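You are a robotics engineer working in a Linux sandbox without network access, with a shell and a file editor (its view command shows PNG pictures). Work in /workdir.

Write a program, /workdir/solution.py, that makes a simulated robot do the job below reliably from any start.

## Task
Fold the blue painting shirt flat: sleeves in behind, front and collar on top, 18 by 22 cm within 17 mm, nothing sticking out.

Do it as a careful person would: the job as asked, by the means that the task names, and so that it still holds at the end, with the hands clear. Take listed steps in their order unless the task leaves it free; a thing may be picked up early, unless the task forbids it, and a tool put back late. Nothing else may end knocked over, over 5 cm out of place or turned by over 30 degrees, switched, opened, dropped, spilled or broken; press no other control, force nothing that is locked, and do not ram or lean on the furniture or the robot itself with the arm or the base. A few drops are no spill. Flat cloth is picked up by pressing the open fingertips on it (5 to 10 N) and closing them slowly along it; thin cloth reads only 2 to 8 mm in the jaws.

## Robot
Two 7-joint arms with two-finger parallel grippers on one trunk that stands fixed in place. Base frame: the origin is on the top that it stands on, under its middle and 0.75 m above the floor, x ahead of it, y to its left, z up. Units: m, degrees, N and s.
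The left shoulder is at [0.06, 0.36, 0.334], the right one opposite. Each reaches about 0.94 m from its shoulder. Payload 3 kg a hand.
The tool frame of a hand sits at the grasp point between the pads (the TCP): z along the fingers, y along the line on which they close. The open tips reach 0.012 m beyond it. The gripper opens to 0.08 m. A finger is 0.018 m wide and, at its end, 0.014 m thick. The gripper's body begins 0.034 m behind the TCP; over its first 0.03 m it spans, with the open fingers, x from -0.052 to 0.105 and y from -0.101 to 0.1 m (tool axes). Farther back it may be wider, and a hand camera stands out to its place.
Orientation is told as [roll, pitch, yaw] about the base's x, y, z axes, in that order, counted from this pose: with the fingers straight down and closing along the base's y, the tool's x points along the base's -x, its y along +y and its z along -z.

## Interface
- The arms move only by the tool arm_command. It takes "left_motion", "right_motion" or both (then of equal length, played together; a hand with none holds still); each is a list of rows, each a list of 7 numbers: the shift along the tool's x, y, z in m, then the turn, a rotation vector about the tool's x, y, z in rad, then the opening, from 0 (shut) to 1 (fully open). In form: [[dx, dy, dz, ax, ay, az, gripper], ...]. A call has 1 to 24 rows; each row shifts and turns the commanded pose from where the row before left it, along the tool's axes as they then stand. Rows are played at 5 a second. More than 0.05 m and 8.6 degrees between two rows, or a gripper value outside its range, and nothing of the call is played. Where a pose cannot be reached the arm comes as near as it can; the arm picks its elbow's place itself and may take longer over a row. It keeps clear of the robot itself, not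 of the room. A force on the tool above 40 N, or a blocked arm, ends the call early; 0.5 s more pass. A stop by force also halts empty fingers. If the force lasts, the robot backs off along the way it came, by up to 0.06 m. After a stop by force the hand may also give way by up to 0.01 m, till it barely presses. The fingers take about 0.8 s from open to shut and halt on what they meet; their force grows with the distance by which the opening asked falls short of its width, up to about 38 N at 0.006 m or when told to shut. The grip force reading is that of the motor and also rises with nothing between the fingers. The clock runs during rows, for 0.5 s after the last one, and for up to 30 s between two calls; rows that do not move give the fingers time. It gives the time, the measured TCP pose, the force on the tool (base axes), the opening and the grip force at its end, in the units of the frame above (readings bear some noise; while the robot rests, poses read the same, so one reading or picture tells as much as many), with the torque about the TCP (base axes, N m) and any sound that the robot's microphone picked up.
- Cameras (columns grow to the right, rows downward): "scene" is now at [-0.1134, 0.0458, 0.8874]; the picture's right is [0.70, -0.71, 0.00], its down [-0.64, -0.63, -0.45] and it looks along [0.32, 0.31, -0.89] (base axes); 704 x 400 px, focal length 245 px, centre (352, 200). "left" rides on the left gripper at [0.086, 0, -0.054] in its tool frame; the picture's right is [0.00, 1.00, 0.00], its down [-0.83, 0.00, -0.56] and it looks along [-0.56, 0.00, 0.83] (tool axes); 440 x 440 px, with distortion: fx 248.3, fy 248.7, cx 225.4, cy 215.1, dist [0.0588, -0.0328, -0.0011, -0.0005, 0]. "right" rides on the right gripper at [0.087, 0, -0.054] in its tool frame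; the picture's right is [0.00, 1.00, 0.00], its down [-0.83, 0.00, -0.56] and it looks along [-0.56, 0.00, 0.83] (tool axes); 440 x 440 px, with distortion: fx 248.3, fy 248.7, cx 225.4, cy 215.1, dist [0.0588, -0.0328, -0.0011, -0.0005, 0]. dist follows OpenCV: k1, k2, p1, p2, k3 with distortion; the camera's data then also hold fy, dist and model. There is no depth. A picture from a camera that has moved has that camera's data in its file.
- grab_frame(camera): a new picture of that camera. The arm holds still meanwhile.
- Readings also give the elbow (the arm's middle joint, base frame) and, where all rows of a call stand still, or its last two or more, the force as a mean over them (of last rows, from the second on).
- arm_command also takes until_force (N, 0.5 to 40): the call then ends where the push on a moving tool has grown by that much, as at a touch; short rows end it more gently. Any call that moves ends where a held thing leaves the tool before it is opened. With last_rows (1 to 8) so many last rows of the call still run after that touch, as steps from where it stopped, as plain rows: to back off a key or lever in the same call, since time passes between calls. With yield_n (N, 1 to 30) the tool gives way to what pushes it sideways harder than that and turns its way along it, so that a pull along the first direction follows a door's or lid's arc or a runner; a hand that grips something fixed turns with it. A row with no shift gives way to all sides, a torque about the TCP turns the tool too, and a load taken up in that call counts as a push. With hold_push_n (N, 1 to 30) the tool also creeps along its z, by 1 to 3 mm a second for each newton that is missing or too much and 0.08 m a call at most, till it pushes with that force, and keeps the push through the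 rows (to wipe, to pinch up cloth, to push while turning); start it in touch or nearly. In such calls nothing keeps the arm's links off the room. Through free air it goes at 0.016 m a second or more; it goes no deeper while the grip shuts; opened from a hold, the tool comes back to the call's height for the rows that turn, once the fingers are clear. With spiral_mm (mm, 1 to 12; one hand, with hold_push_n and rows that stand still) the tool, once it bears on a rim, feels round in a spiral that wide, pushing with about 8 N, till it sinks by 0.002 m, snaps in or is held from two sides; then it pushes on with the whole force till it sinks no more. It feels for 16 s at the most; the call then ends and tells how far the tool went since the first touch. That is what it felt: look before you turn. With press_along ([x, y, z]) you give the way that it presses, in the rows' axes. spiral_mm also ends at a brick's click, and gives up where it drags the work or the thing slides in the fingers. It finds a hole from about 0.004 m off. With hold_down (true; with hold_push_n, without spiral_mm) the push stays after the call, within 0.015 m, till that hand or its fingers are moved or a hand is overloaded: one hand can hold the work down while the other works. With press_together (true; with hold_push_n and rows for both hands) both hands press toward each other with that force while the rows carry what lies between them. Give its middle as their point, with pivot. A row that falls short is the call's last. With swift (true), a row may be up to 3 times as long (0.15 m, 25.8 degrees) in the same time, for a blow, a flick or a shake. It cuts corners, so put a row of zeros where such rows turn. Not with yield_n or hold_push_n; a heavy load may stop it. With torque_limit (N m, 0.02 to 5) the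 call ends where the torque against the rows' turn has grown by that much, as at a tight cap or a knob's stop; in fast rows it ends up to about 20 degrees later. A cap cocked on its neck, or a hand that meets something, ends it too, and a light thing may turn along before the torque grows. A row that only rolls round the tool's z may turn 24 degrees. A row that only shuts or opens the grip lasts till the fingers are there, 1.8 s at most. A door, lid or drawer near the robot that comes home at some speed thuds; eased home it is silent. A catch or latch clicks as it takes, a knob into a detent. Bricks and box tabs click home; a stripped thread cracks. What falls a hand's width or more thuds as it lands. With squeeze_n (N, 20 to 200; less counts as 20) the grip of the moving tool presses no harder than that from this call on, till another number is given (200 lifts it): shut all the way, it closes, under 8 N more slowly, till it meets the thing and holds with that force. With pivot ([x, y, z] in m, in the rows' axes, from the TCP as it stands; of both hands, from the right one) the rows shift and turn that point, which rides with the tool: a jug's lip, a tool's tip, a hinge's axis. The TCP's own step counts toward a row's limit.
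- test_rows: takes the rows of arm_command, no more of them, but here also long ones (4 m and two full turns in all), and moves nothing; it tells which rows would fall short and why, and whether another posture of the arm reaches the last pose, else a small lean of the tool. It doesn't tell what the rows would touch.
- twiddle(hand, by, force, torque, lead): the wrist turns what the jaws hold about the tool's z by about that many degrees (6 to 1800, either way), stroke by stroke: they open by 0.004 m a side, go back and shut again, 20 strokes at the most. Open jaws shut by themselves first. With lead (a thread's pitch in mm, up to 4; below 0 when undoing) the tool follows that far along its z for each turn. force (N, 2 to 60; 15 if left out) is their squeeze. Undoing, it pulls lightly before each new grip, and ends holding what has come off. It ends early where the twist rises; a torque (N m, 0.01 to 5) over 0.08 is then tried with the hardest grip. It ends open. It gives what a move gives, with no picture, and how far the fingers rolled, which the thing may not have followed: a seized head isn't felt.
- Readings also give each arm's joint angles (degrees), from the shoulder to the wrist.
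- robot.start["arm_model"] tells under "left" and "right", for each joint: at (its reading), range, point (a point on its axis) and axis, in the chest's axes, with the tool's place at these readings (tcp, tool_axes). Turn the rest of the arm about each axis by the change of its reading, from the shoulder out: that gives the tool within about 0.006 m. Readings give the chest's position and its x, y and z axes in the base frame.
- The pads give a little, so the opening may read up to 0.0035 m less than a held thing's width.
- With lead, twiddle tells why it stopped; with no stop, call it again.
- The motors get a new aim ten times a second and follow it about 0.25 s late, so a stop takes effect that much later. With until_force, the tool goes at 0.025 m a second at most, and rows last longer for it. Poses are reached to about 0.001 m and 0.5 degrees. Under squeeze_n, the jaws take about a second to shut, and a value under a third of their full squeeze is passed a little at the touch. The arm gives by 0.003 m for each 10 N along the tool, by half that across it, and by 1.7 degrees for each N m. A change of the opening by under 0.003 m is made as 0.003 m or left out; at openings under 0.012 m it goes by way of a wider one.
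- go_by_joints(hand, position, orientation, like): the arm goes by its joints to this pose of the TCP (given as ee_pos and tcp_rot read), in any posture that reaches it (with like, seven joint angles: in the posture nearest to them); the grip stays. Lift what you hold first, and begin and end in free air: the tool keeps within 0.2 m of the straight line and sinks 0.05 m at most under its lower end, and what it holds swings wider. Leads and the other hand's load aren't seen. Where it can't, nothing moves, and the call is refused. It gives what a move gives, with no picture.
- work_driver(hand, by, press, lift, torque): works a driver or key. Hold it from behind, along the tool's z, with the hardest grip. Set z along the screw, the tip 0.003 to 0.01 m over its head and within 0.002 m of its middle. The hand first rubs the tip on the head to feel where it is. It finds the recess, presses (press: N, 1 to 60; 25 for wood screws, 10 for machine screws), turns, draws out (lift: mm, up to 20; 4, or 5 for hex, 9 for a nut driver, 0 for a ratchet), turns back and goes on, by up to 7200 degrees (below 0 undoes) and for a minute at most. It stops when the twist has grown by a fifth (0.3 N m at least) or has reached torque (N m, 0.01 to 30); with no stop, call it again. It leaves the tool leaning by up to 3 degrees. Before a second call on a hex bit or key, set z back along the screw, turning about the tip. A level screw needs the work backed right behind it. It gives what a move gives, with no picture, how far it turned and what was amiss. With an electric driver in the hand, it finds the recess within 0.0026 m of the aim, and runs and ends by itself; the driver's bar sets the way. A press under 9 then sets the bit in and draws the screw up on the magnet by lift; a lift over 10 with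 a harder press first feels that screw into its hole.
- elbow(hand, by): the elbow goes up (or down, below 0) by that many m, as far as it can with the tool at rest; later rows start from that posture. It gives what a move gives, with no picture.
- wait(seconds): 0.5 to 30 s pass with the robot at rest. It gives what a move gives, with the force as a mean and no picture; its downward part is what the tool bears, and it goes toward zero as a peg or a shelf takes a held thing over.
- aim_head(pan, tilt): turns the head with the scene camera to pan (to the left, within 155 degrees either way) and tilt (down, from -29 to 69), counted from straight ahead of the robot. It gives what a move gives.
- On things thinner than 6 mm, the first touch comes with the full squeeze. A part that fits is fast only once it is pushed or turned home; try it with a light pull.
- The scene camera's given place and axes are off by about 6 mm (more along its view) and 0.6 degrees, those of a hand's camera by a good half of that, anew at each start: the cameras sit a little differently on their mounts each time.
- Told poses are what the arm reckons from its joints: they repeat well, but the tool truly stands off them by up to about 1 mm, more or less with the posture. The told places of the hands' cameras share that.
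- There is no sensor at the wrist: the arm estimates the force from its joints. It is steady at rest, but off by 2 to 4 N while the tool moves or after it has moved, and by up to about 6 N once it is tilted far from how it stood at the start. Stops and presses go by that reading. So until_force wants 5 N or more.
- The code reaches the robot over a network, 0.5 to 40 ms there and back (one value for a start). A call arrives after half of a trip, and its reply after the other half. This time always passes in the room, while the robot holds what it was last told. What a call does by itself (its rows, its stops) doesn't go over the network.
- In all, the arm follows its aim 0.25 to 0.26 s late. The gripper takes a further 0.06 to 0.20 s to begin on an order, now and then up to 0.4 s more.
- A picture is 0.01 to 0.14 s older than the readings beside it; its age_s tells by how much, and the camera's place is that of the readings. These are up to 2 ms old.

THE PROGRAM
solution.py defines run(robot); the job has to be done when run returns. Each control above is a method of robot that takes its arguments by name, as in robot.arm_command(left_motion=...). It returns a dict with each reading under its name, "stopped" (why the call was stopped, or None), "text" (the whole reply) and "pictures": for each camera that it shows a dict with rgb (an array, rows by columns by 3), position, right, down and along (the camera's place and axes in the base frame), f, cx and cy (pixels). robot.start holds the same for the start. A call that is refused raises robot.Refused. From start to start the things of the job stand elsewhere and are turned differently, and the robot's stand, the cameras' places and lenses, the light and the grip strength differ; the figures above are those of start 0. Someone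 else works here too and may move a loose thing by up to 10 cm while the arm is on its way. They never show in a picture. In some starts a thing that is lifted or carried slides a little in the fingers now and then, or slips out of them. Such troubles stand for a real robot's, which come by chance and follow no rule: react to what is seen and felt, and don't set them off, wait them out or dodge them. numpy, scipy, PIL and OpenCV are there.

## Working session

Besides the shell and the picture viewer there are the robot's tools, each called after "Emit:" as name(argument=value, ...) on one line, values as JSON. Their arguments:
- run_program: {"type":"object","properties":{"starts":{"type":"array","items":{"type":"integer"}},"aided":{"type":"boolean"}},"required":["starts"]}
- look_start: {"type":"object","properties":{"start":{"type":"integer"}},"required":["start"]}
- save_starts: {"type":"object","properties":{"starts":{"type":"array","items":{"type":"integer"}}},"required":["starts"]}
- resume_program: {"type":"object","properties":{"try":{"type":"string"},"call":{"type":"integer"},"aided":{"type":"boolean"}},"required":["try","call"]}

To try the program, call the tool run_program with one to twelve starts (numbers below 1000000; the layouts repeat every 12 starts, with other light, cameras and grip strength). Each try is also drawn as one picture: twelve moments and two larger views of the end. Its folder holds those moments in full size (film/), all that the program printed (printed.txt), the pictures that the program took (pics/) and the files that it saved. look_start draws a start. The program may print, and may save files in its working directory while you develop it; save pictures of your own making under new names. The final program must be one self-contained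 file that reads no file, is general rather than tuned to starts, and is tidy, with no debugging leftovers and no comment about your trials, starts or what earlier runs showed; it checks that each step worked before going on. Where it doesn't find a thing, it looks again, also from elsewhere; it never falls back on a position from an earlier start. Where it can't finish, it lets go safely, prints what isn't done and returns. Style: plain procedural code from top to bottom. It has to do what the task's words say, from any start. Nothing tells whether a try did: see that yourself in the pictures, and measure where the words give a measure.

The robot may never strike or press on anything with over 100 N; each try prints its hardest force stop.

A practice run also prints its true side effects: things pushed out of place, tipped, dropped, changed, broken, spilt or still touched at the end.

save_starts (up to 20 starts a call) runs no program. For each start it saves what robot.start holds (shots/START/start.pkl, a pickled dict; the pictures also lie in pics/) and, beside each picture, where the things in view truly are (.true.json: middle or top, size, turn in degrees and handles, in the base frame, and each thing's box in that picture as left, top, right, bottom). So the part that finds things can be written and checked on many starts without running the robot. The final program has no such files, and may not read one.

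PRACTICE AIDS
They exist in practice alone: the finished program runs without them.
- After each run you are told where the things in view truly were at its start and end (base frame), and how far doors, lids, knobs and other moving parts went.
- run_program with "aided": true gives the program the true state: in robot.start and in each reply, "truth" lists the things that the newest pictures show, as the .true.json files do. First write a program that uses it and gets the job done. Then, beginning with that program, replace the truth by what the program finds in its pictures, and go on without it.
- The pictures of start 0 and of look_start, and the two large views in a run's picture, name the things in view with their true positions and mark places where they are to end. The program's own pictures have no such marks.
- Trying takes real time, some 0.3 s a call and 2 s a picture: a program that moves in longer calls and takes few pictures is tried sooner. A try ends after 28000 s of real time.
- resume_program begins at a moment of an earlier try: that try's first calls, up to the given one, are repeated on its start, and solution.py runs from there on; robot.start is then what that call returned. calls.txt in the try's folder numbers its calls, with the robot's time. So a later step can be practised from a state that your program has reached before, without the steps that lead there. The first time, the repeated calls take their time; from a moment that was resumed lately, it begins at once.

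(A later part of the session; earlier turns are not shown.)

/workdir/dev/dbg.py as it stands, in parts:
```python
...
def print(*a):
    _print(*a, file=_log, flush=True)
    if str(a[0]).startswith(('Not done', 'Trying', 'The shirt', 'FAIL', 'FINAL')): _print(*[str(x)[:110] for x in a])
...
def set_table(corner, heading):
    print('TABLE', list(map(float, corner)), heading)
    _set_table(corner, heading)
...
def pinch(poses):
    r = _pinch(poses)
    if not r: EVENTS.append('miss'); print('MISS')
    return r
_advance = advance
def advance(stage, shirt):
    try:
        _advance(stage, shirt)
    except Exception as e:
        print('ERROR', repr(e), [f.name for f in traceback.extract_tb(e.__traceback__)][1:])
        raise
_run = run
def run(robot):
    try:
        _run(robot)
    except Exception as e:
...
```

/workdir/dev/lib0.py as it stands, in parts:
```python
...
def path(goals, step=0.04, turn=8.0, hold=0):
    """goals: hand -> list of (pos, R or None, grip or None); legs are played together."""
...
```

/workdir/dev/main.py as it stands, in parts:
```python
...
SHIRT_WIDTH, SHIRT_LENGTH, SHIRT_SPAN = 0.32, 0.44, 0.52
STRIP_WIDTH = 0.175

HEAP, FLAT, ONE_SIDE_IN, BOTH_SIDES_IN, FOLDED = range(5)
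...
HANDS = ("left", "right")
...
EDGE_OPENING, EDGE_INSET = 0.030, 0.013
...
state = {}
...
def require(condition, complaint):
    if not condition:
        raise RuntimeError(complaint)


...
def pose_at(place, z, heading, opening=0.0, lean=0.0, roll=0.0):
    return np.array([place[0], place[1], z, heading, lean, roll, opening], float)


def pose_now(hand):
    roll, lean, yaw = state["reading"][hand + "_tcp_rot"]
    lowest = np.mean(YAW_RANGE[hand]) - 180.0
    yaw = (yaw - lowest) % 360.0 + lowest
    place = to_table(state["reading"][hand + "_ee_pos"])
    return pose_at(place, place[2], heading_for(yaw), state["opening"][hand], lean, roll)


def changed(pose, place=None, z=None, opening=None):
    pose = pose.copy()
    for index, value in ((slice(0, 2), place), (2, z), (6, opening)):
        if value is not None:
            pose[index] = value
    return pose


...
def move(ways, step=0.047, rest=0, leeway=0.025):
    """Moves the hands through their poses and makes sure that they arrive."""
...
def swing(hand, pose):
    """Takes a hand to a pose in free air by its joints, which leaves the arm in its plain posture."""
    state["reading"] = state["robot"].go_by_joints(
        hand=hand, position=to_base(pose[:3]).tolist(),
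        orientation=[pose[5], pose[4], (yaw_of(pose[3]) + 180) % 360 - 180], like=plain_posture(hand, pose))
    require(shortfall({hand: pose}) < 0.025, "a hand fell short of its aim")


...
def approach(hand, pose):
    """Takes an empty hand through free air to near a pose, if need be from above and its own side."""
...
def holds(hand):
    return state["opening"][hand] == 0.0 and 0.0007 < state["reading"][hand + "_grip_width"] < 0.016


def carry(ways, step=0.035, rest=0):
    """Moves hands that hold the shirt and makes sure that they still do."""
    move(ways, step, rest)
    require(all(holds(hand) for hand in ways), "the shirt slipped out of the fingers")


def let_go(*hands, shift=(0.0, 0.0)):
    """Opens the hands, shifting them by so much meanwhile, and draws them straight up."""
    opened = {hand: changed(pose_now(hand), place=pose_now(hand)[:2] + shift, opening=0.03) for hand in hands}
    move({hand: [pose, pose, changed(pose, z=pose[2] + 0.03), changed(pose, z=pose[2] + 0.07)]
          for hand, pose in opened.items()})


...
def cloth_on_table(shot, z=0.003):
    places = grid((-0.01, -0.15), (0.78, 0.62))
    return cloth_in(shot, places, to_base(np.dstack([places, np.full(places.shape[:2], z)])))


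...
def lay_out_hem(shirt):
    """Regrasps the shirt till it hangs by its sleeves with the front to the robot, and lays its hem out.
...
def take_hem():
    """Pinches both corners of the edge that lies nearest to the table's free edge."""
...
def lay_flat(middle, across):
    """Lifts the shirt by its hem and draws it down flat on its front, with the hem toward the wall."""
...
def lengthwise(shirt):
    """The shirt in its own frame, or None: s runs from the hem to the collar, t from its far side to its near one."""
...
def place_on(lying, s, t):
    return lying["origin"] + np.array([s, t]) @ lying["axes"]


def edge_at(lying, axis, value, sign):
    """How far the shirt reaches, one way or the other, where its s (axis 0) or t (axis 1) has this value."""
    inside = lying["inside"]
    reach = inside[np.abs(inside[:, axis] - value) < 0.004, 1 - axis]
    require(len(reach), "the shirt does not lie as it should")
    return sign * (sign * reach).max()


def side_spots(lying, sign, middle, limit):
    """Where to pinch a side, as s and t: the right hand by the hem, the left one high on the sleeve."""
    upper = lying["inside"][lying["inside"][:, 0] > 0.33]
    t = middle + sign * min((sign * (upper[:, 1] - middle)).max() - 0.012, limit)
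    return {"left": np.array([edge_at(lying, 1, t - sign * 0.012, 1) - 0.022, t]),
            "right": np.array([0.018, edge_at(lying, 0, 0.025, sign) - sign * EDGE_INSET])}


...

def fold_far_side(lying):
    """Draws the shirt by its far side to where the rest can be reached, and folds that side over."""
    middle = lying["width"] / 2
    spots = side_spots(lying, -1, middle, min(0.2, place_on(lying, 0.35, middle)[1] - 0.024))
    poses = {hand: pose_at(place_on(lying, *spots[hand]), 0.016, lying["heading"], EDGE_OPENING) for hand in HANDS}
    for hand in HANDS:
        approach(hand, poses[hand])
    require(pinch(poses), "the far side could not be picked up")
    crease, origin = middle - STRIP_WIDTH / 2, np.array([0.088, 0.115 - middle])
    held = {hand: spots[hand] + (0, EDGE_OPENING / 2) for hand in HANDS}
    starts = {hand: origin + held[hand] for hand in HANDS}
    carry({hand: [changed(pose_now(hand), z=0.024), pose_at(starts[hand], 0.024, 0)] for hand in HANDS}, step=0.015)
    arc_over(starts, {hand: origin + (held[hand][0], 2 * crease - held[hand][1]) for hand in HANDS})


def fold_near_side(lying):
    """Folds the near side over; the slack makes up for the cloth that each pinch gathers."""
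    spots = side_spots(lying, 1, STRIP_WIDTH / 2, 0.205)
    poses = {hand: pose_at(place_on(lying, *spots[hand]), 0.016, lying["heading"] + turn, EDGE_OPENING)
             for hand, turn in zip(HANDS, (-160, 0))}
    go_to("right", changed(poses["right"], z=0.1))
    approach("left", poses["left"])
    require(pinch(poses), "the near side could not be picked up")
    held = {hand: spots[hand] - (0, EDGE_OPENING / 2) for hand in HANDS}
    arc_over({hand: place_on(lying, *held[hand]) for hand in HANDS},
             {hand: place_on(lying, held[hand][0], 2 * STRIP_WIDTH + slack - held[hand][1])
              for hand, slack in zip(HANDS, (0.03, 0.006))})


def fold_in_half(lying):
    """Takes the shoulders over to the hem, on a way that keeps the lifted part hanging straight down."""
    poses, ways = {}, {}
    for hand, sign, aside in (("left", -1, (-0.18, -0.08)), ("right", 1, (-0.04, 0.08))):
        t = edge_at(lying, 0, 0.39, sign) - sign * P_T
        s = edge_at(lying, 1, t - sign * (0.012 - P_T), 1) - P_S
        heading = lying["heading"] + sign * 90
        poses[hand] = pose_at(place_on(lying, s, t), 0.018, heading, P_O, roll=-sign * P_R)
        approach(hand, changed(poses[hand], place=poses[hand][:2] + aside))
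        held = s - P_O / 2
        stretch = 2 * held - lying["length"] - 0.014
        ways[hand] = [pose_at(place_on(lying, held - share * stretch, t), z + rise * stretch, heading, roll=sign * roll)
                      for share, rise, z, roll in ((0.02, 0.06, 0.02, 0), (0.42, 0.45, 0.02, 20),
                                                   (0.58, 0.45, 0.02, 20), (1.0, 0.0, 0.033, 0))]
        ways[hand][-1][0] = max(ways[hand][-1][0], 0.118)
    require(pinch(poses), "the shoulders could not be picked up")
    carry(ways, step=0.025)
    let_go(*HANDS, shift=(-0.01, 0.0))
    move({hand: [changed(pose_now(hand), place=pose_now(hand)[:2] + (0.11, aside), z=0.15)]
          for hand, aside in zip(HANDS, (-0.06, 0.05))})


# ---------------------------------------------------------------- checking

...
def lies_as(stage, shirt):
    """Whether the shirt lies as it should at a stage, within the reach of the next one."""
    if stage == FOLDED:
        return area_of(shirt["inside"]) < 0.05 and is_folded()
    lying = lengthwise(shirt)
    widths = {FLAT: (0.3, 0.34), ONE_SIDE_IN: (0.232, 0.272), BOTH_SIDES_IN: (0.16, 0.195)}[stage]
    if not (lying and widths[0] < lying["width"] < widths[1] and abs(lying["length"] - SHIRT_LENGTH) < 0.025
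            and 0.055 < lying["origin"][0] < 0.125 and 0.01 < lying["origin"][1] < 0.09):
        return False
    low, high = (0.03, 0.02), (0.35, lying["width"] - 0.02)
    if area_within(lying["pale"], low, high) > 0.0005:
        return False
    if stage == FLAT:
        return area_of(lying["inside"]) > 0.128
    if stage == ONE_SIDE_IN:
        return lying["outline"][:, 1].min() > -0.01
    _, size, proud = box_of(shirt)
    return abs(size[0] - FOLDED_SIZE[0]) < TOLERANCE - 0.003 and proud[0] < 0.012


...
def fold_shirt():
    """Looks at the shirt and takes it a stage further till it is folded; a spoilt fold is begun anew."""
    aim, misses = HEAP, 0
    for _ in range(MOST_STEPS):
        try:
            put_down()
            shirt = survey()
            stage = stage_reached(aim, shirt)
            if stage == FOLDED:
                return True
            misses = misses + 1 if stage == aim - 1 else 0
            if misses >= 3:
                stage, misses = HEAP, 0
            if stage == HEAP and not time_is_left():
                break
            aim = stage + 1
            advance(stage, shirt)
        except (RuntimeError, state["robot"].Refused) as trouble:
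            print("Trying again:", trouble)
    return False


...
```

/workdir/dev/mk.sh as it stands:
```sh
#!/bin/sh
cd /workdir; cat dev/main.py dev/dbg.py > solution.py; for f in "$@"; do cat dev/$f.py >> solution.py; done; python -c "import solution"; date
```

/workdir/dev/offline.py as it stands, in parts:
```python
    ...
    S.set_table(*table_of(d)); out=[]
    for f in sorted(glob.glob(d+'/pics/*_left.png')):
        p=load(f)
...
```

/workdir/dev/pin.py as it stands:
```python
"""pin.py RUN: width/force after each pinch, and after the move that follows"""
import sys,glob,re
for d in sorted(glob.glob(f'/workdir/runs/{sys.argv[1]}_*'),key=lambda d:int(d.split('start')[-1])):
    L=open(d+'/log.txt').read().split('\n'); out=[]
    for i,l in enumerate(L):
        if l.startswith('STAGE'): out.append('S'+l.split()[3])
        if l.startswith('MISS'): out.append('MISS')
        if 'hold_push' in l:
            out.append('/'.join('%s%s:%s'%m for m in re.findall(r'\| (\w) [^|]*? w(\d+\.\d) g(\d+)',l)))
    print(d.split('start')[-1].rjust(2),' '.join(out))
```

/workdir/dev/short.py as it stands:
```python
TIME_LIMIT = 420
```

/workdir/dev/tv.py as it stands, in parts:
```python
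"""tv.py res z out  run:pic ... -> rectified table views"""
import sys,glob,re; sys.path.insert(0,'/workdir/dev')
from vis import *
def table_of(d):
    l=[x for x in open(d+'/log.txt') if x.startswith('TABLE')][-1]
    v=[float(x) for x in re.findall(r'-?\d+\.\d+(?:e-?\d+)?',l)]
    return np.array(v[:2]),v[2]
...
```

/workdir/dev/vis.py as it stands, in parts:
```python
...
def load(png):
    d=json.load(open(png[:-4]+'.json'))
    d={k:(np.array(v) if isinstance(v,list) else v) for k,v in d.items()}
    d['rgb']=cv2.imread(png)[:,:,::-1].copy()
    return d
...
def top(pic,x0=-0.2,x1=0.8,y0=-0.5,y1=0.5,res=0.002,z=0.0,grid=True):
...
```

View /workdir/pics/m1.png

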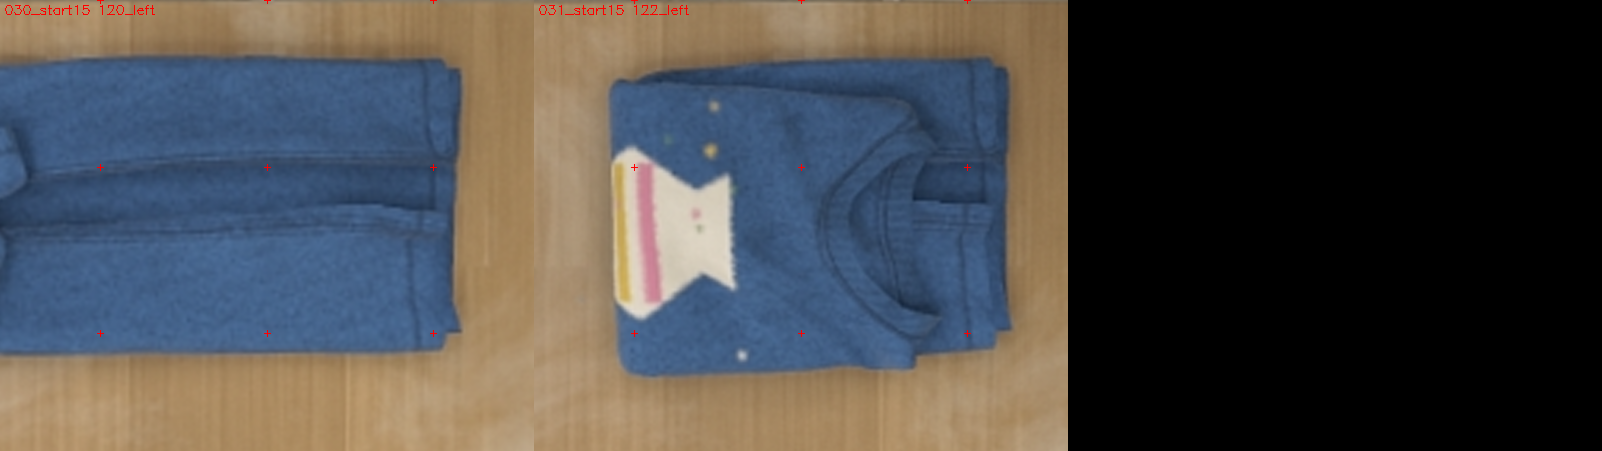

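```bash
cd /workdir && cat > dev/wid.py <<'EOF'
"""wid.py RUN: widths along the shirt in each survey"""
import sys,glob; sys.path.insert(0,'/workdir/dev')
from tv import table_of, load
import numpy as np, main as m
rows={1:[],2:[],3:[]}
for d in sorted(glob.glob(f'/workdir/runs/{sys.argv[1]}_*'),key=lambda d:int(d.split('start')[-1])):
    m.set_table(*table_of(d)); done=set()
    for f in sorted(glob.glob(d+'/pics/*_left.png'))[3:]:
        p=load(f)
        if not(p['position'][2]>0.46 and p['along'][2]<-0.99): continue
        sh=m.cloth_on_table(p); l=sh and m.lengthwise(sh)
        if not l or abs(l['length']-0.44)>0.03: continue
        k=1 if l['width']>0.29 else 2 if l['width']>0.22 else 3
        if k in done: continue
        done.add(k)
        e=lambda s,g: m.edge_at(l,0,s,g)
        if k==1: r=[*l['origin'],l['heading']/1000,l['length'],e(0.35,-1),e(0.35,1)-l['width']]
        else:
            ins=l['inside']; top=ins[ins[:,0]>l['length']-0.008]
            lo,hi=top[:,1].min(),top[:,1].max()
            r=[e(s,1)-e(s,-1) for s in (0.03,0.12,0.22)]+([e(s,1)-e(s,-1) for s in (0.31,0.39)] if k==3 else [])+[e(0.39,-1),(lo+hi)/2 if hi-lo>0.08 else np.nan,l['heading']/1000,*l['origin']]
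        rows[k].append([int(d.split('start')[-1])/1000]+r)
np.set_printoptions(linewidth=200,suppress=True)
for k,t in ((1,'u v head len farsleeve nearsleeve'),(2,'w.03 w.12 w.22 far.39 collar head u v'),(3,'w.03 w.12 w.22 w.31 w.39 far.39 collar head u v')):
    a=np.array(rows[k])*1000
    if len(a)==0: continue
    print(k,t)
    if len(sys.argv)>2: print(np.round(a))
    print(' mean',np.round(np.nanmean(a,0)[1:],1),'\n sd  ',np.round(np.nanstd(a,0)[1:],1))
EOF
python dev/wid.py 028 v; python dev/wid.py 024
```

```text
1 u v head len farsleeve nearsleeve
[[ 12.  97.  63.  -0. 427. -24.  45.]
 [ 13. 102.  70.   0. 426. -21.  43.]
 [ 14.  84.  54.   0. 443. -28.  43.]
 [ 15. 100.  50.   2. 447. -35.  76.]
 [ 16.  92.  58.  -1. 441. -25.  47.]
 [ 17.  86.  63.  -2. 443. -30.  77.]
 [ 18.  97.  54.   1. 441. -37.  41.]
 [ 19.  96.  72.  -0. 430. -23.  40.]
 [ 20.  99.  67.  -2. 438. -26.  40.]
 [ 21.  95.  58.  -1. 429. -15.  56.]
 [ 22.  93.  60.  -0. 438. -22.  37.]
 [ 23. 102.  59.  -0. 431. -28.  46.]]
 mean [ 95.2  60.7  -0.3 436.1 -26.2  49.3] 
 sd   [ 5.4  6.4  0.9  6.7  5.9 13. ]
2 w.03 w.12 w.22 far.39 collar head u v
[[ 12. 255. 253. 249.   2.  78.   3.  91.  24.]
 [ 13. 234. 241. 246.  10.  87.  -1.  79.  45.]
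 [ 14. 241. 251. 253.  13.  93.  -2.  81.  39.]
 [ 15. 256. 257. 255.  11.  89.  -1.  89.  29.]
 [ 16. 243. 254. 252.   7.  87.   1.  86.  29.]
 [ 17. 242. 244. 249.   3.  87.   0.  86.  39.]
 [ 18. 246. 254. 251.   8.  82.   1.  90.  29.]
 [ 19. 245. 253. 258.  13.  nan  -1.  79.  33.]
 [ 20. 256. 264. 268.   0.  99.   2.  94.  21.]
 [ 21. 244. 247. 247.   2.  84.   1.  90.  33.]
 [ 22. 242. 245. 246.   5.  81.   0.  89.  37.]
 [ 23. 248. 249. 251.   3.  91.   0.  84.  33.]]
 mean [246.1 251.1 252.1   6.5  87.2   0.3  86.3  32.6] 
 sd   [6.4 6.  5.9 4.4 5.7 1.3 4.7 6.4]
3 w.03 w.12 w.22 w.31 w.39 far.39 collar head u v
[[ 12. 176. 184. 185. 184. 182.   8.  84.   2.  82.  35.]
 [ 13. 186. 187. 187. 176. 163.  18.  nan  -2.  70.  56.]
 [ 14. 186. 192. 185. 178. 168.  14.  94.  -1.  81.  43.]
 [ 15. 173. 175. 174. 169. 163.  13.  92.  -1.  82.  39.]
 [ 16. 172. 183. 183. 180. 173.  13.  93.  -1.  78.  41.]
 [ 17. 184. 187. 182. 176. 170.   5.  89.   0.  80.  45.]
 [ 18. 180. 187. 185. 184. 171.  14.  87.   1.  82.  40.]
 [ 20. 175. 183. 185. 183. 176.   4. 102.   1.  88.  30.]
 [ 21. 181. 184. 180. 173. 169.   7.  89.   0.  79.  43.]
 [ 22. 183. 187. 186. 179. 175.  11.  84.  -1.  81.  46.]
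 [ 23. 180. 184. 182. 176. 165.   9.  94.  -0.  80.  40.]]
 mean [179.7 184.9 183.2 178.1 170.5  10.4  90.8  -0.1  80.2  41.6] 
 sd   [4.8 4.  3.5 4.5 5.5 4.2 5.2 1.1 4.1 6.2]
1 u v head len farsleeve nearsleeve
 mean [ 92.9  59.3  -0.9 436.6 -25.6  41.1] 
 sd   [ 6.3  5.8  1.2  5.7  5.7 10.5]
2 w.03 w.12 w.22 far.39 collar head u v
 mean [246.9 250.9 252.    4.5  87.5   0.6  87.4  32.5] 
 sd   [6.  4.7 3.9 5.  6.2 1.  3.4 4. ]
3 w.03 w.12 w.22 w.31 w.39 far.39 collar head u v
 mean [164.9 177.4 176.8 173.  157.8  17.4  88.1  -0.9  85.8  52.1] 
 sd   [30.4  9.9 11.9 10.2 39.2 28.7  5.7  1.9 15.8 26. ]
```

```bash
cd /workdir && for s in 18 20 22; do grep -A8 'STAGE 3 -> 3' runs/028_start$s/log.txt | grep -A3 hold_push | cut -c1-290 | head -9; done; grep -h -A1 hold_push runs/028_*/log.txt runs/024_*/log.txt | grep -o "w[0-2]\.[0-9] g[0-9] " | sort | uniq -c
```

```text
214.0/852 n=11 hold_push_n | l 0.504 0.071 0.017 -89 F[ 0 -2  7] w1.4 g1 J[-19  23  31 158] e0.69 | r 0.488 0.216 0.016 91 F[1 1 7] w4.2 g21 J[ 64  28   3 138] e0.38 
219.2/888 n=23  | l 0.131 0.067 0.029 -89 F[-1  1 -3] w1.0 g0 J[ 4 59 41 90] e0.55 | r 0.145 0.215 0.029 91 F[-2  3  2] w4.2 g22 J[ 26  25   0 140] e0.24 
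220.5/900 n=4  | l 0.121 0.066 0.099 -89 F[ 0 -1 -2] w30.1 g0 J[ 2 54 46 90] e0.56 | r 0.134 0.215 0.098 91 F[0 1 0] w30.1 g0 J[ 26  14  -1 142] e0.25 
221.6/904 n=3  | l 0.232 0.006 0.150 -89 F[ 1 -1 -2] w30.1 g0 J[-20  36  54 115] e0.65 | r 0.244 0.265 0.150 91 F[ 1  0 -1] w30.1 g0 J[ 32  -5   5 156] e0.30 
244.7/988 n=11 hold_push_n | l 0.492 0.056 0.016 -89 F[ 2 -3  7] w1.7 g2 J[-25  25  35 156] e0.69 | r 0.498 0.203 0.016 91 F[2 3 7] w4.2 g11 J[ 65  30   3 134] e0.38 
245.9/995 n=22  | l 0.451 0.054 0.058 -89 F[-1 -1 -1] w0.8 g0 J[-35  20  53 155] e0.71 | r 0.454 0.205 0.059 91 F[ 1  1 -1] w3.4 g8 J[ 55  21   8 140] e0.34 stopped in row 4 (left hand): the held thing left the tool; the commanded pose is now the measured one
ERROR RuntimeError('a move was stopped: stopped in row 4 (left hand): the held thing left the tool; the commanded pose is now the measured one') ['advance', 'fold_in_half', 'carry', 'move', 'require']
Trying again: a move was stopped: stopped in row 4 (left hand): the held thing left the tool; the commanded pose is now the measured one
208.9/831 n=11 hold_push_n | l 0.500 0.066 0.016 -90 F[ 1 -3  8] w1.8 g24 J[-25  25  35 157] e0.69 | r 0.490 0.214 0.017 89 F[ 1 -1  8] w3.5 g24 J[ 64  28   4 137] e0.37 
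210.5/850 n=22  | l 0.417 0.066 0.100 -90 F[-1  1  0] w0.0 g18 J[-39  19  67 149] e0.72 | r 0.411 0.216 0.093 90 F[ 0  1 -1] w3.2 g24 J[ 38  13  20 146] e0.31 stopped in row 6 (left hand): the held thing left the tool; the commanded pose is now the measured one
ERROR RuntimeError('a move was stopped: stopped in row 6 (left hand): the held thing left the tool; the commanded pose is now the measured one') ['advance', 'fold_in_half', 'carry', 'move', 'require']
Trying again: a move was stopped: stopped in row 6 (left hand): the held thing left the tool; the commanded pose is now the measured one
      2 w0.6 g2 
      1 w0.8 g0 
      1 w1.0 g0 
      1 w1.0 g2 
      1 w1.4 g1 
      1 w1.7 g2 
      1 w1.8 g1 
      1 w2.1 g3 
      1 w2.1 g6 
      1 w2.2 g3 
      1 w2.2 g6 
      1 w2.2 g8 
      1 w2.4 g3 
      1 w2.4 g5 
      1 w2.4 g6 
      2 w2.4 g8 
      1 w2.5 g2 
      2 w2.5 g3 
      2 w2.5 g6 
      1 w2.5 g8 
      1 w2.6 g3 
      1 w2.6 g5 
      2 w2.6 g6 
      1 w2.7 g3 
      1 w2.7 g4 
      2 w2.7 g6 
      2 w2.8 g2 
      1 w2.8 g3 
      3 w2.8 g4 
      5 w2.8 g5 
      4 w2.8 g6 
      2 w2.8 g7 
      4 w2.8 g8 
      4 w2.8 g9 
      1 w2.9 g2 
      4 w2.9 g4 
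      3 w2.9 g5 
      1 w2.9 g6 
      1 w2.9 g7 
```

```bash
cd /workdir && python - <<'EOF'
p='/workdir/dev/main.py'; s=open(p).read()
def rep(a,b):
    global s
    assert s.count(a)==1,(a,s.count(a))
    s=s.replace(a,b)
rep('''    return state["opening"][hand] == 0.0 and 0.0007 < state["reading"][hand + "_grip_width"] < 0.016''',
'''    """Whether shut fingers have cloth between them; with no force they may halt a little apart on nothing."""
    width, force = (state["reading"][hand + name] for name in ("_grip_width", "_grip_force"))
    return state["opening"][hand] == 0.0 and (0.0007 if force > 4 else 0.002) < width < 0.016''')
rep("STRIP_WIDTH = 0.175","STRIP_WIDTH = 0.17")
a=s.index("def fold_in_half"); b=s.index("# ---------------------------------------------------------------- checking")
s=s[:a]+'''def fold_in_half(lying, deeper):
    """Takes the shoulders over to the hem, on a way that keeps the lifted part hanging straight down."""
    sides = {sign: edge_at(lying, 0, 0.39, sign) for sign in (-1, 1)}
    askew = sum(edge_at(lying, 0, 0.05, sign) - sides[sign] for sign in sides) / 2
    poses, ways = {}, {}
    for hand, sign, aside in (("left", -1, (-0.18, -0.08)), ("right", 1, (-0.04, 0.08))):
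        t = sides[sign] - sign * 0.014
        s = edge_at(lying, 1, t, 1) - 0.022 - deeper
        heading = lying["heading"] + sign * 90
        # The roll makes the outer fingertip bear on the collar, though the inner one stands on more layers.
        poses[hand] = pose_at(place_on(lying, s, t), 0.018, heading, 0.028, roll=-sign * 5)
        approach(hand, changed(poses[hand], place=poses[hand][:2] + aside))
        held = s - 0.012
        stretch = 2 * held - lying["length"] - 0.006
        ways[hand] = [pose_at(place_on(lying, held - share * stretch, t + share * askew), z + rise * stretch,
                              heading, roll=sign * roll)
                      for share, rise, z, roll in ((0.02, 0.06, 0.02, 0), (0.42, 0.45, 0.02, 20),
                                                   (0.58, 0.45, 0.02, 20), (1.0, 0.0, 0.033, 0))]
        ways[hand][-1][0] = max(ways[hand][-1][0], 0.116)
    require(pinch(poses), "the shoulders could not be picked up")
    carry(ways, step=0.025)
    let_go(*HANDS, shift=(-0.01, 0.0))
    move({hand: [changed(pose_now(hand), place=pose_now(hand)[:2] + (0.11, aside), z=0.15)]
          for hand, aside in zip(HANDS, (-0.06, 0.05))})


'''+s[b:]
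rep("def side_spots(lying, sign, middle, limit):","def side_spots(lying, sign, middle, limit, deeper):")
rep('''.max() - 0.012, limit)
    return {"left": np.array([edge_at(lying, 1, t - sign * 0.012, 1) - 0.022, t]),
            "right": np.array([0.018, edge_at(lying, 0, 0.025, sign) - sign * EDGE_INSET])}''',
'''.max() - 0.012, limit) - sign * deeper
    return {"left": np.array([edge_at(lying, 1, t - sign * 0.012, 1) - 0.022, t]),
            "right": np.array([0.018, edge_at(lying, 0, 0.025, sign) - sign * (EDGE_INSET + deeper)])}''')
rep("def fold_far_side(lying):","def fold_far_side(lying, deeper):")
rep("middle)[1] - 0.024))","middle)[1] - 0.024), deeper)")
rep("def fold_near_side(lying):","def fold_near_side(lying, deeper):")
rep("STRIP_WIDTH / 2, 0.205)","STRIP_WIDTH / 2, 0.205, deeper)")
rep('''def advance(stage, shirt):
    if stage == HEAP:
        lay_out_hem(shirt)
        lay_flat(*take_hem())
    elif stage == FLAT:
        fold_far_side(lengthwise(shirt))
    elif stage == ONE_SIDE_IN:
        fold_near_side(lengthwise(shirt))
    else:
        fold_in_half(lengthwise(shirt))''','''def advance(stage, shirt, misses):
    """Takes the shirt a stage further; after a miss it is pinched a little deeper."""
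    if stage == HEAP:
        lay_out_hem(shirt)
        lay_flat(*take_hem())
    else:
        fold = {FLAT: fold_far_side, ONE_SIDE_IN: fold_near_side, BOTH_SIDES_IN: fold_in_half}[stage]
        fold(lengthwise(shirt), 0.003 * misses)''')
rep("            advance(stage, shirt)","            advance(stage, shirt, misses)")
rep("misses >= 3","misses > 3")
rep("ONE_SIDE_IN: (0.232, 0.272)","ONE_SIDE_IN: (0.228, 0.272)")
open(p,'w').write(s)
p='/workdir/dev/dbg.py'; s=open(p).read()
s=s.replace("advance(stage, shirt)","advance(stage, shirt, misses)")
open(p,'w').write(s)
p='/workdir/dev/mkres.py'; s=open(p).read()
s=s.replace("advance(stage, shirt)","advance(stage, shirt, 0)")
open(p,'w').write(s)
EOF
echo "TIME_LIMIT = 200" > dev/short.py; dev/mk.sh short
```

```text
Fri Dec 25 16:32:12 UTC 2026
```

Emit:
run_program(starts=[24,25,26,27,28,29,30,31,32,33,34,35], aided=true)

```text
start 24: the program ran to its end; ended at 224 s after 94 calls; force stops 0; side effects: none; picture: runs/032_start24/film.png
truly, at the start (base frame, m): blue painting shirt middle [0.295, 0.14, 0.022], its own corners (two of the hem, then the upper outer ends) [[0.301, 0.196, 0.003], [0.298, 0.134, 0.002], [0.225, 0.143, 0.001], [0.416, 0.12, 0.002]], the middle of its top edge [0.302, 0.083, 0.002], 22% lying open
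truly, at the end (base frame, m): blue painting shirt middle [0.493, -0.051, 0.014], its own corners (two of the hem, then the upper outer ends) [[0.604, -0.118, 0.017], [0.563, -0.146, 0.014], [0.451, -0.09, 0.01], [0.499, 0.029, 0.009]], the middle of its top edge [0.558, -0.112, 0.008], 27% lying open
The shirt is folded.
FINAL 0 Sf 1 2 3 4 [0.182 0.223] 0.043

start 25: the program ran to its end; ended at 230 s after 95 calls; force stops 0; side effects: none; picture: runs/032_start25/film.png
truly, at the start (base frame, m): blue painting shirt middle [0.315, 0.122, 0.022], its own corners (two of the hem, then the upper outer ends) [[0.333, 0.175, 0.003], [0.317, 0.115, 0.002], [0.248, 0.14, 0.001], [0.429, 0.075, 0.002]], the middle of its top edge [0.31, 0.064, 0.002], 22% lying open
truly, at the end (base frame, m): blue painting shirt middle [0.502, -0.069, 0.013], its own corners (two of the hem, then the upper outer ends) [[0.59, -0.136, 0.012], [0.543, -0.178, 0.013], [0.479, -0.076, 0.006], [0.527, 0.018, 0.015]], the middle of its top edge [0.578, -0.131, 0.015], 26% lying open
The shirt is folded.
FINAL 0 Sf 1 2 3 4 [0.193 0.215] 0.044

start 26: the program ran to its end; ended at 279 s after 107 calls; force stops 0; side effects: none; picture: runs/032_start26/film.png
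truly, at the start (base frame, m): blue painting shirt middle [0.251, 0.139, 0.022], its own corners (two of the hem, then the upper outer ends) [[0.286, 0.182, 0.003], [0.249, 0.132, 0.002], [0.195, 0.181, 0.001], [0.339, 0.054, 0.002]], the middle of its top edge [0.224, 0.088, 0.002], 22% lying open
truly, at the end (base frame, m): blue painting shirt middle [0.507, -0.075, 0.015], its own corners (two of the hem, then the upper outer ends) [[0.602, -0.134, 0.019], [0.579, -0.184, 0.013], [0.408, -0.092, 0.014], [0.509, -0.047, 0.01]], the middle of its top edge [0.544, -0.135, 0.031], 26% lying open
Trying again: the near side could not be picked up
The shirt is folded.
FINAL 0 Sf 1 2 miss 2 3 4 [0.186 0.225] 0.046

start 27: the program ran to its end; ended at 235 s after 93 calls; force stops 0; side effects: none; picture: runs/032_start27/film.png
truly, at the start (base frame, m): blue painting shirt middle [0.298, 0.084, 0.022], its own corners (two of the hem, then the upper outer ends) [[0.317, 0.136, 0.003], [0.3, 0.077, 0.002], [0.231, 0.103, 0.001], [0.411, 0.035, 0.002]], the middle of its top edge [0.292, 0.026, 0.002], 22% lying open
truly, at the end (base frame, m): blue painting shirt middle [0.481, -0.089, 0.014], its own corners (two of the hem, then the upper outer ends) [[0.576, -0.16, 0.018], [0.553, -0.179, 0.019], [0.448, -0.113, 0.009], [0.519, -0.013, 0.015]], the middle of its top edge [0.536, -0.157, 0.013], 25% lying open
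The shirt is folded.
FINAL 0 Sf 1 2 3 4 [0.172 0.221] 0.039

start 28: the program ran to its end; ended at 239 s after 94 calls; force stops 0; side effects: none; picture: runs/032_start28/film.png
truly, at the start (base frame, m): blue painting shirt middle [0.165, 0.003, 0.022], its own corners (two of the hem, then the upper outer ends) [[0.175, 0.058, 0.003], [0.167, -0.004, 0.002], [0.095, 0.013, 0.001], [0.284, -0.028, 0.002]], the middle of its top edge [0.166, -0.055, 0.002], 22% lying open
truly, at the end (base frame, m): blue painting shirt middle [0.353, -0.086, 0.019], its own corners (two of the hem, then the upper outer ends) [[0.518, -0.188, 0.012], [0.483, -0.218, 0.013], [0.331, -0.096, 0.023], [0.301, -0.137, 0.028]], the middle of its top edge [0.249, -0.066, 0.045], 33% lying open
Trying again: a hand fell short of its aim
Not done: the shirt is not folded as asked.
FINAL 0 Sf 1 2 3 0 [0.18  0.444] 0.071

start 29: the program ran to its end; ended at 224 s after 95 calls; force stops 0; side effects: none; picture: runs/032_start29/film.png
truly, at the start (base frame, m): blue painting shirt middle [0.22, 0.077, 0.022], its own corners (two of the hem, then the upper outer ends) [[0.237, 0.13, 0.003], [0.221, 0.07, 0.002], [0.152, 0.095, 0.001], [0.334, 0.032, 0.002]], the middle of its top edge [0.215, 0.02, 0.002], 22% lying open
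truly, at the end (base frame, m): blue painting shirt middle [0.474, -0.096, 0.015], its own corners (two of the hem, then the upper outer ends) [[0.58, -0.163, 0.02], [0.533, -0.197, 0.018], [0.446, -0.125, 0.017], [0.488, 0.009, 0.02]], the middle of its top edge [0.544, -0.15, 0.023], 26% lying open
The shirt is folded.
FINAL 0 Sf 1 2 3 4 [0.187 0.228] 0.044

start 30: the program ran to its end; ended at 230 s after 95 calls; force stops 0; side effects: none; picture: runs/032_start30/film.png
truly, at the start (base frame, m): blue painting shirt middle [0.241, 0.11, 0.022], its own corners (two of the hem, then the upper outer ends) [[0.254, 0.164, 0.003], [0.243, 0.103, 0.002], [0.172, 0.122, 0.001], [0.359, 0.074, 0.002]], the middle of its top edge [0.241, 0.052, 0.002], 22% lying open
truly, at the end (base frame, m): blue painting shirt middle [0.499, -0.064, 0.014], its own corners (two of the hem, then the upper outer ends) [[0.606, -0.126, 0.027], [0.543, -0.187, 0.015], [0.462, -0.061, 0.018], [0.528, -0.006, 0.015]], the middle of its top edge [0.569, -0.118, 0.015], 29% lying open
The shirt is folded.
FINAL 0 Sf 1 2 3 4 [0.193 0.218] 0.039

start 31: the program ran to its end; ended at 258 s after 106 calls; force stops 0; side effects: none; picture: runs/032_start31/film.png
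truly, at the start (base frame, m): blue painting shirt middle [0.217, 0.022, 0.022], its own corners (two of the hem, then the upper outer ends) [[0.254, 0.064, 0.003], [0.216, 0.015, 0.002], [0.162, 0.066, 0.001], [0.303, -0.066, 0.002]], the middle of its top edge [0.189, -0.028, 0.002], 22% lying open
truly, at the end (base frame, m): blue painting shirt middle [0.425, -0.14, 0.014], its own corners (two of the hem, then the upper outer ends) [[0.526, -0.193, 0.013], [0.455, -0.251, 0.012], [0.387, -0.188, 0.015], [0.444, -0.075, 0.009]], the middle of its top edge [0.487, -0.21, 0.01], 28% lying open
Trying again: the near side could not be picked up
The shirt is folded.
FINAL 0 Sf 1 2 miss 2 3 4 [0.189 0.212] 0.042

start 32: the program ran to its end; ended at 227 s after 94 calls; force stops 0; side effects: none; picture: runs/032_start32/film.png
truly, at the start (base frame, m): blue painting shirt middle [0.251, 0.102, 0.022], its own corners (two of the hem, then the upper outer ends) [[0.247, 0.157, 0.003], [0.255, 0.096, 0.002], [0.181, 0.093, 0.001], [0.374, 0.102, 0.002]], the middle of its top edge [0.267, 0.046, 0.002], 22% lying open
truly, at the end (base frame, m): blue painting shirt middle [0.506, -0.051, 0.014], its own corners (two of the hem, then the upper outer ends) [[0.619, -0.105, 0.011], [0.573, -0.157, 0.01], [0.459, -0.079, 0.015], [0.557, -0.006, 0.009]], the middle of its top edge [0.565, -0.11, 0.01], 27% lying open
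The shirt is folded.
FINAL 0 Sf 1 2 3 4 [0.182 0.226] 0.043

start 33: the program ran to its end; ended at 222 s after 94 calls; force stops 0; side effects: none; picture: runs/032_start33/film.png
truly, at the start (base frame, m): blue painting shirt middle [0.31, 0.127, 0.022], its own corners (two of the hem, then the upper outer ends) [[0.321, 0.181, 0.003], [0.312, 0.12, 0.002], [0.24, 0.138, 0.001], [0.428, 0.094, 0.002]], the middle of its top edge [0.311, 0.069, 0.002], 22% lying open
truly, at the end (base frame, m): blue painting shirt middle [0.502, -0.05, 0.015], its own corners (two of the hem, then the upper outer ends) [[0.613, -0.11, 0.012], [0.577, -0.123, 0.017], [0.473, -0.094, 0.015], [0.547, 0.005, 0.009]], the middle of its top edge [0.542, -0.109, 0.027], 25% lying open
The shirt is folded.
FINAL 0 Sf 1 2 3 4 [0.169 0.215] 0.062

start 34: the program ran to its end; ended at 235 s after 94 calls; force stops 0; side effects: none; picture: runs/032_start34/film.png
truly, at the start (base frame, m): blue painting shirt middle [0.246, 0.092, 0.022], its own corners (two of the hem, then the upper outer ends) [[0.274, 0.14, 0.003], [0.246, 0.085, 0.002], [0.184, 0.125, 0.001], [0.347, 0.022, 0.002]], the middle of its top edge [0.228, 0.037, 0.002], 22% lying open
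truly, at the end (base frame, m): blue painting shirt middle [0.512, -0.058, 0.014], its own corners (two of the hem, then the upper outer ends) [[0.63, -0.102, 0.01], [0.556, -0.164, 0.023], [0.467, -0.087, 0.008], [0.557, 0.017, 0.017]], the middle of its top edge [0.583, -0.115, 0.012], 27% lying open
The shirt is folded.
FINAL 0 Sf 1 2 3 4 [0.186 0.214] 0.041

start 35: the program ran to its end; ended at 233 s after 94 calls; force stops 0; side effects: none; picture: runs/032_start35/film.png
truly, at the start (base frame, m): blue painting shirt middle [0.302, 0.081, 0.022], its own corners (two of the hem, then the upper outer ends) [[0.314, 0.135, 0.003], [0.304, 0.074, 0.002], [0.233, 0.092, 0.001], [0.42, 0.047, 0.002]], the middle of its top edge [0.302, 0.023, 0.002], 22% lying open
truly, at the end (base frame, m): blue painting shirt middle [0.505, -0.058, 0.014], its own corners (two of the hem, then the upper outer ends) [[0.604, -0.114, 0.02], [0.573, -0.156, 0.016], [0.474, -0.08, 0.018], [0.535, 0.006, 0.008]], the middle of its top edge [0.566, -0.123, 0.012], 26% lying open
The shirt is folded.
FINAL 0 Sf 1 2 3 4 [0.178 0.221] 0.045
```

```bash
cd /workdir; python dev/pin.py 032; python dev/wid.py 032; python dev/tv.py 032 left -1: 4 0.0007 0.04,0.36,0.0,0.27
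```

```text
24 S0 l2.7:37 r4.6:7 l3.4:13/r3.4:7 S1 l4.6:11/r4.9:8 S2 l3.0:6/r4.2:5 S3 l4.9:8/r3.4:8 S4
25 S0 l2.4:9 r3.5:10 l3.5:6/r3.5:10 S1 l4.2:12/r4.2:9 S2 l2.8:36/r1.8:36 S3 l3.8:7/r3.5:36 S4
26 S0 l2.6:6 r3.4:8 l4.3:9/r2.6:9 S1 l2.2:11/r3.6:15 S2 l0.7:1/r2.9:9 MISS S2 l4.3:13/r3.1:8 S3 l3.1:7/r3.6:9 S4
27 S0 l3.7:3 r4.3:21 l4.0:5/r2.5:21 S1 l4.7:3/r3.4:4 S2 l5.0:5/r4.0:5 S3 l3.7:2/r4.3:4 S4
28 S0 l2.5:6 r2.8:11 l2.8:12/r3.4:10 S1 l4.0:11/r3.4:14 S2 l0.9:45/r2.5:45 S3 l1.9:45/r3.1:45 S0
29 S0 l3.5:7 r2.1:34 l3.9:8/r4.4:8 S1 l3.9:7/r3.0:6 S2 l1.8:34/r1.8:34 S3 l5.1:7/r3.0:34 S4
30 S0 l2.7:6 r2.7:5 l3.8:7/r3.8:11 S1 l3.5:10/r3.8:7 S2 l3.8:11/r3.2:6 S3 l3.5:5/r3.8:7 S4
31 S0 l3.2:9 r2.9:5 l2.9:30/r3.2:30 S1 l4.0:6/r3.6:9 S2 l2.9:7/r1.1:1 MISS S2 l3.2:6/r2.9:3 S3 l2.5:7/r3.6:10 S4
32 S0 l2.5:4 r2.1:32 l4.6:3/r2.3:34 S1 l4.1:8/r3.2:7 S2 l2.1:33/r3.9:6 S3 l5.1:5/r3.9:5 S4
33 S0 l1.9:26 r2.8:4 l3.7:4/r5.3:5 S1 l4.0:26/r3.4:5 S2 l3.4:6/r4.0:6 S3 l1.9:26/r4.3:6 S4
34 S0 l2.9:6 r3.7:8 l4.5:6/r4.2:7 S1 l4.0:34/r3.0:5 S2 l3.4:6/r3.2:4 S3 l3.0:3/r4.5:7 S4
35 S0 l3.7:7 r3.0:3 l3.3:6/r3.3:4 S1 l4.4:9/r3.7:8 S2 l1.9:32/r2.6:32 S3 l2.2:32/r3.7:32 S4
1 u v head len farsleeve nearsleeve
 mean [ 94.2  56.4   0.6 435.4 -26.2  40.3] 
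 sd   [ 5.   4.7  1.5  5.   5.2 14.7]
2 w.03 w.12 w.22 far.39 collar head u v
 mean [244.7 249.4 249.    6.2  84.2   0.5  87.8  35.6] 
 sd   [7.6 6.4 5.8 7.  9.3 1.7 6.1 6.1]
3 w.03 w.12 w.22 w.31 w.39 far.39 collar head u v
 mean [158.8 174.9 172.7 171.9 149.6  24.8  84.8  -1.1  87.3  59.2] 
 sd   [33.6 14.6 15.7  9.  40.5 36.   7.   2.7 20.9 30.9]
12
```

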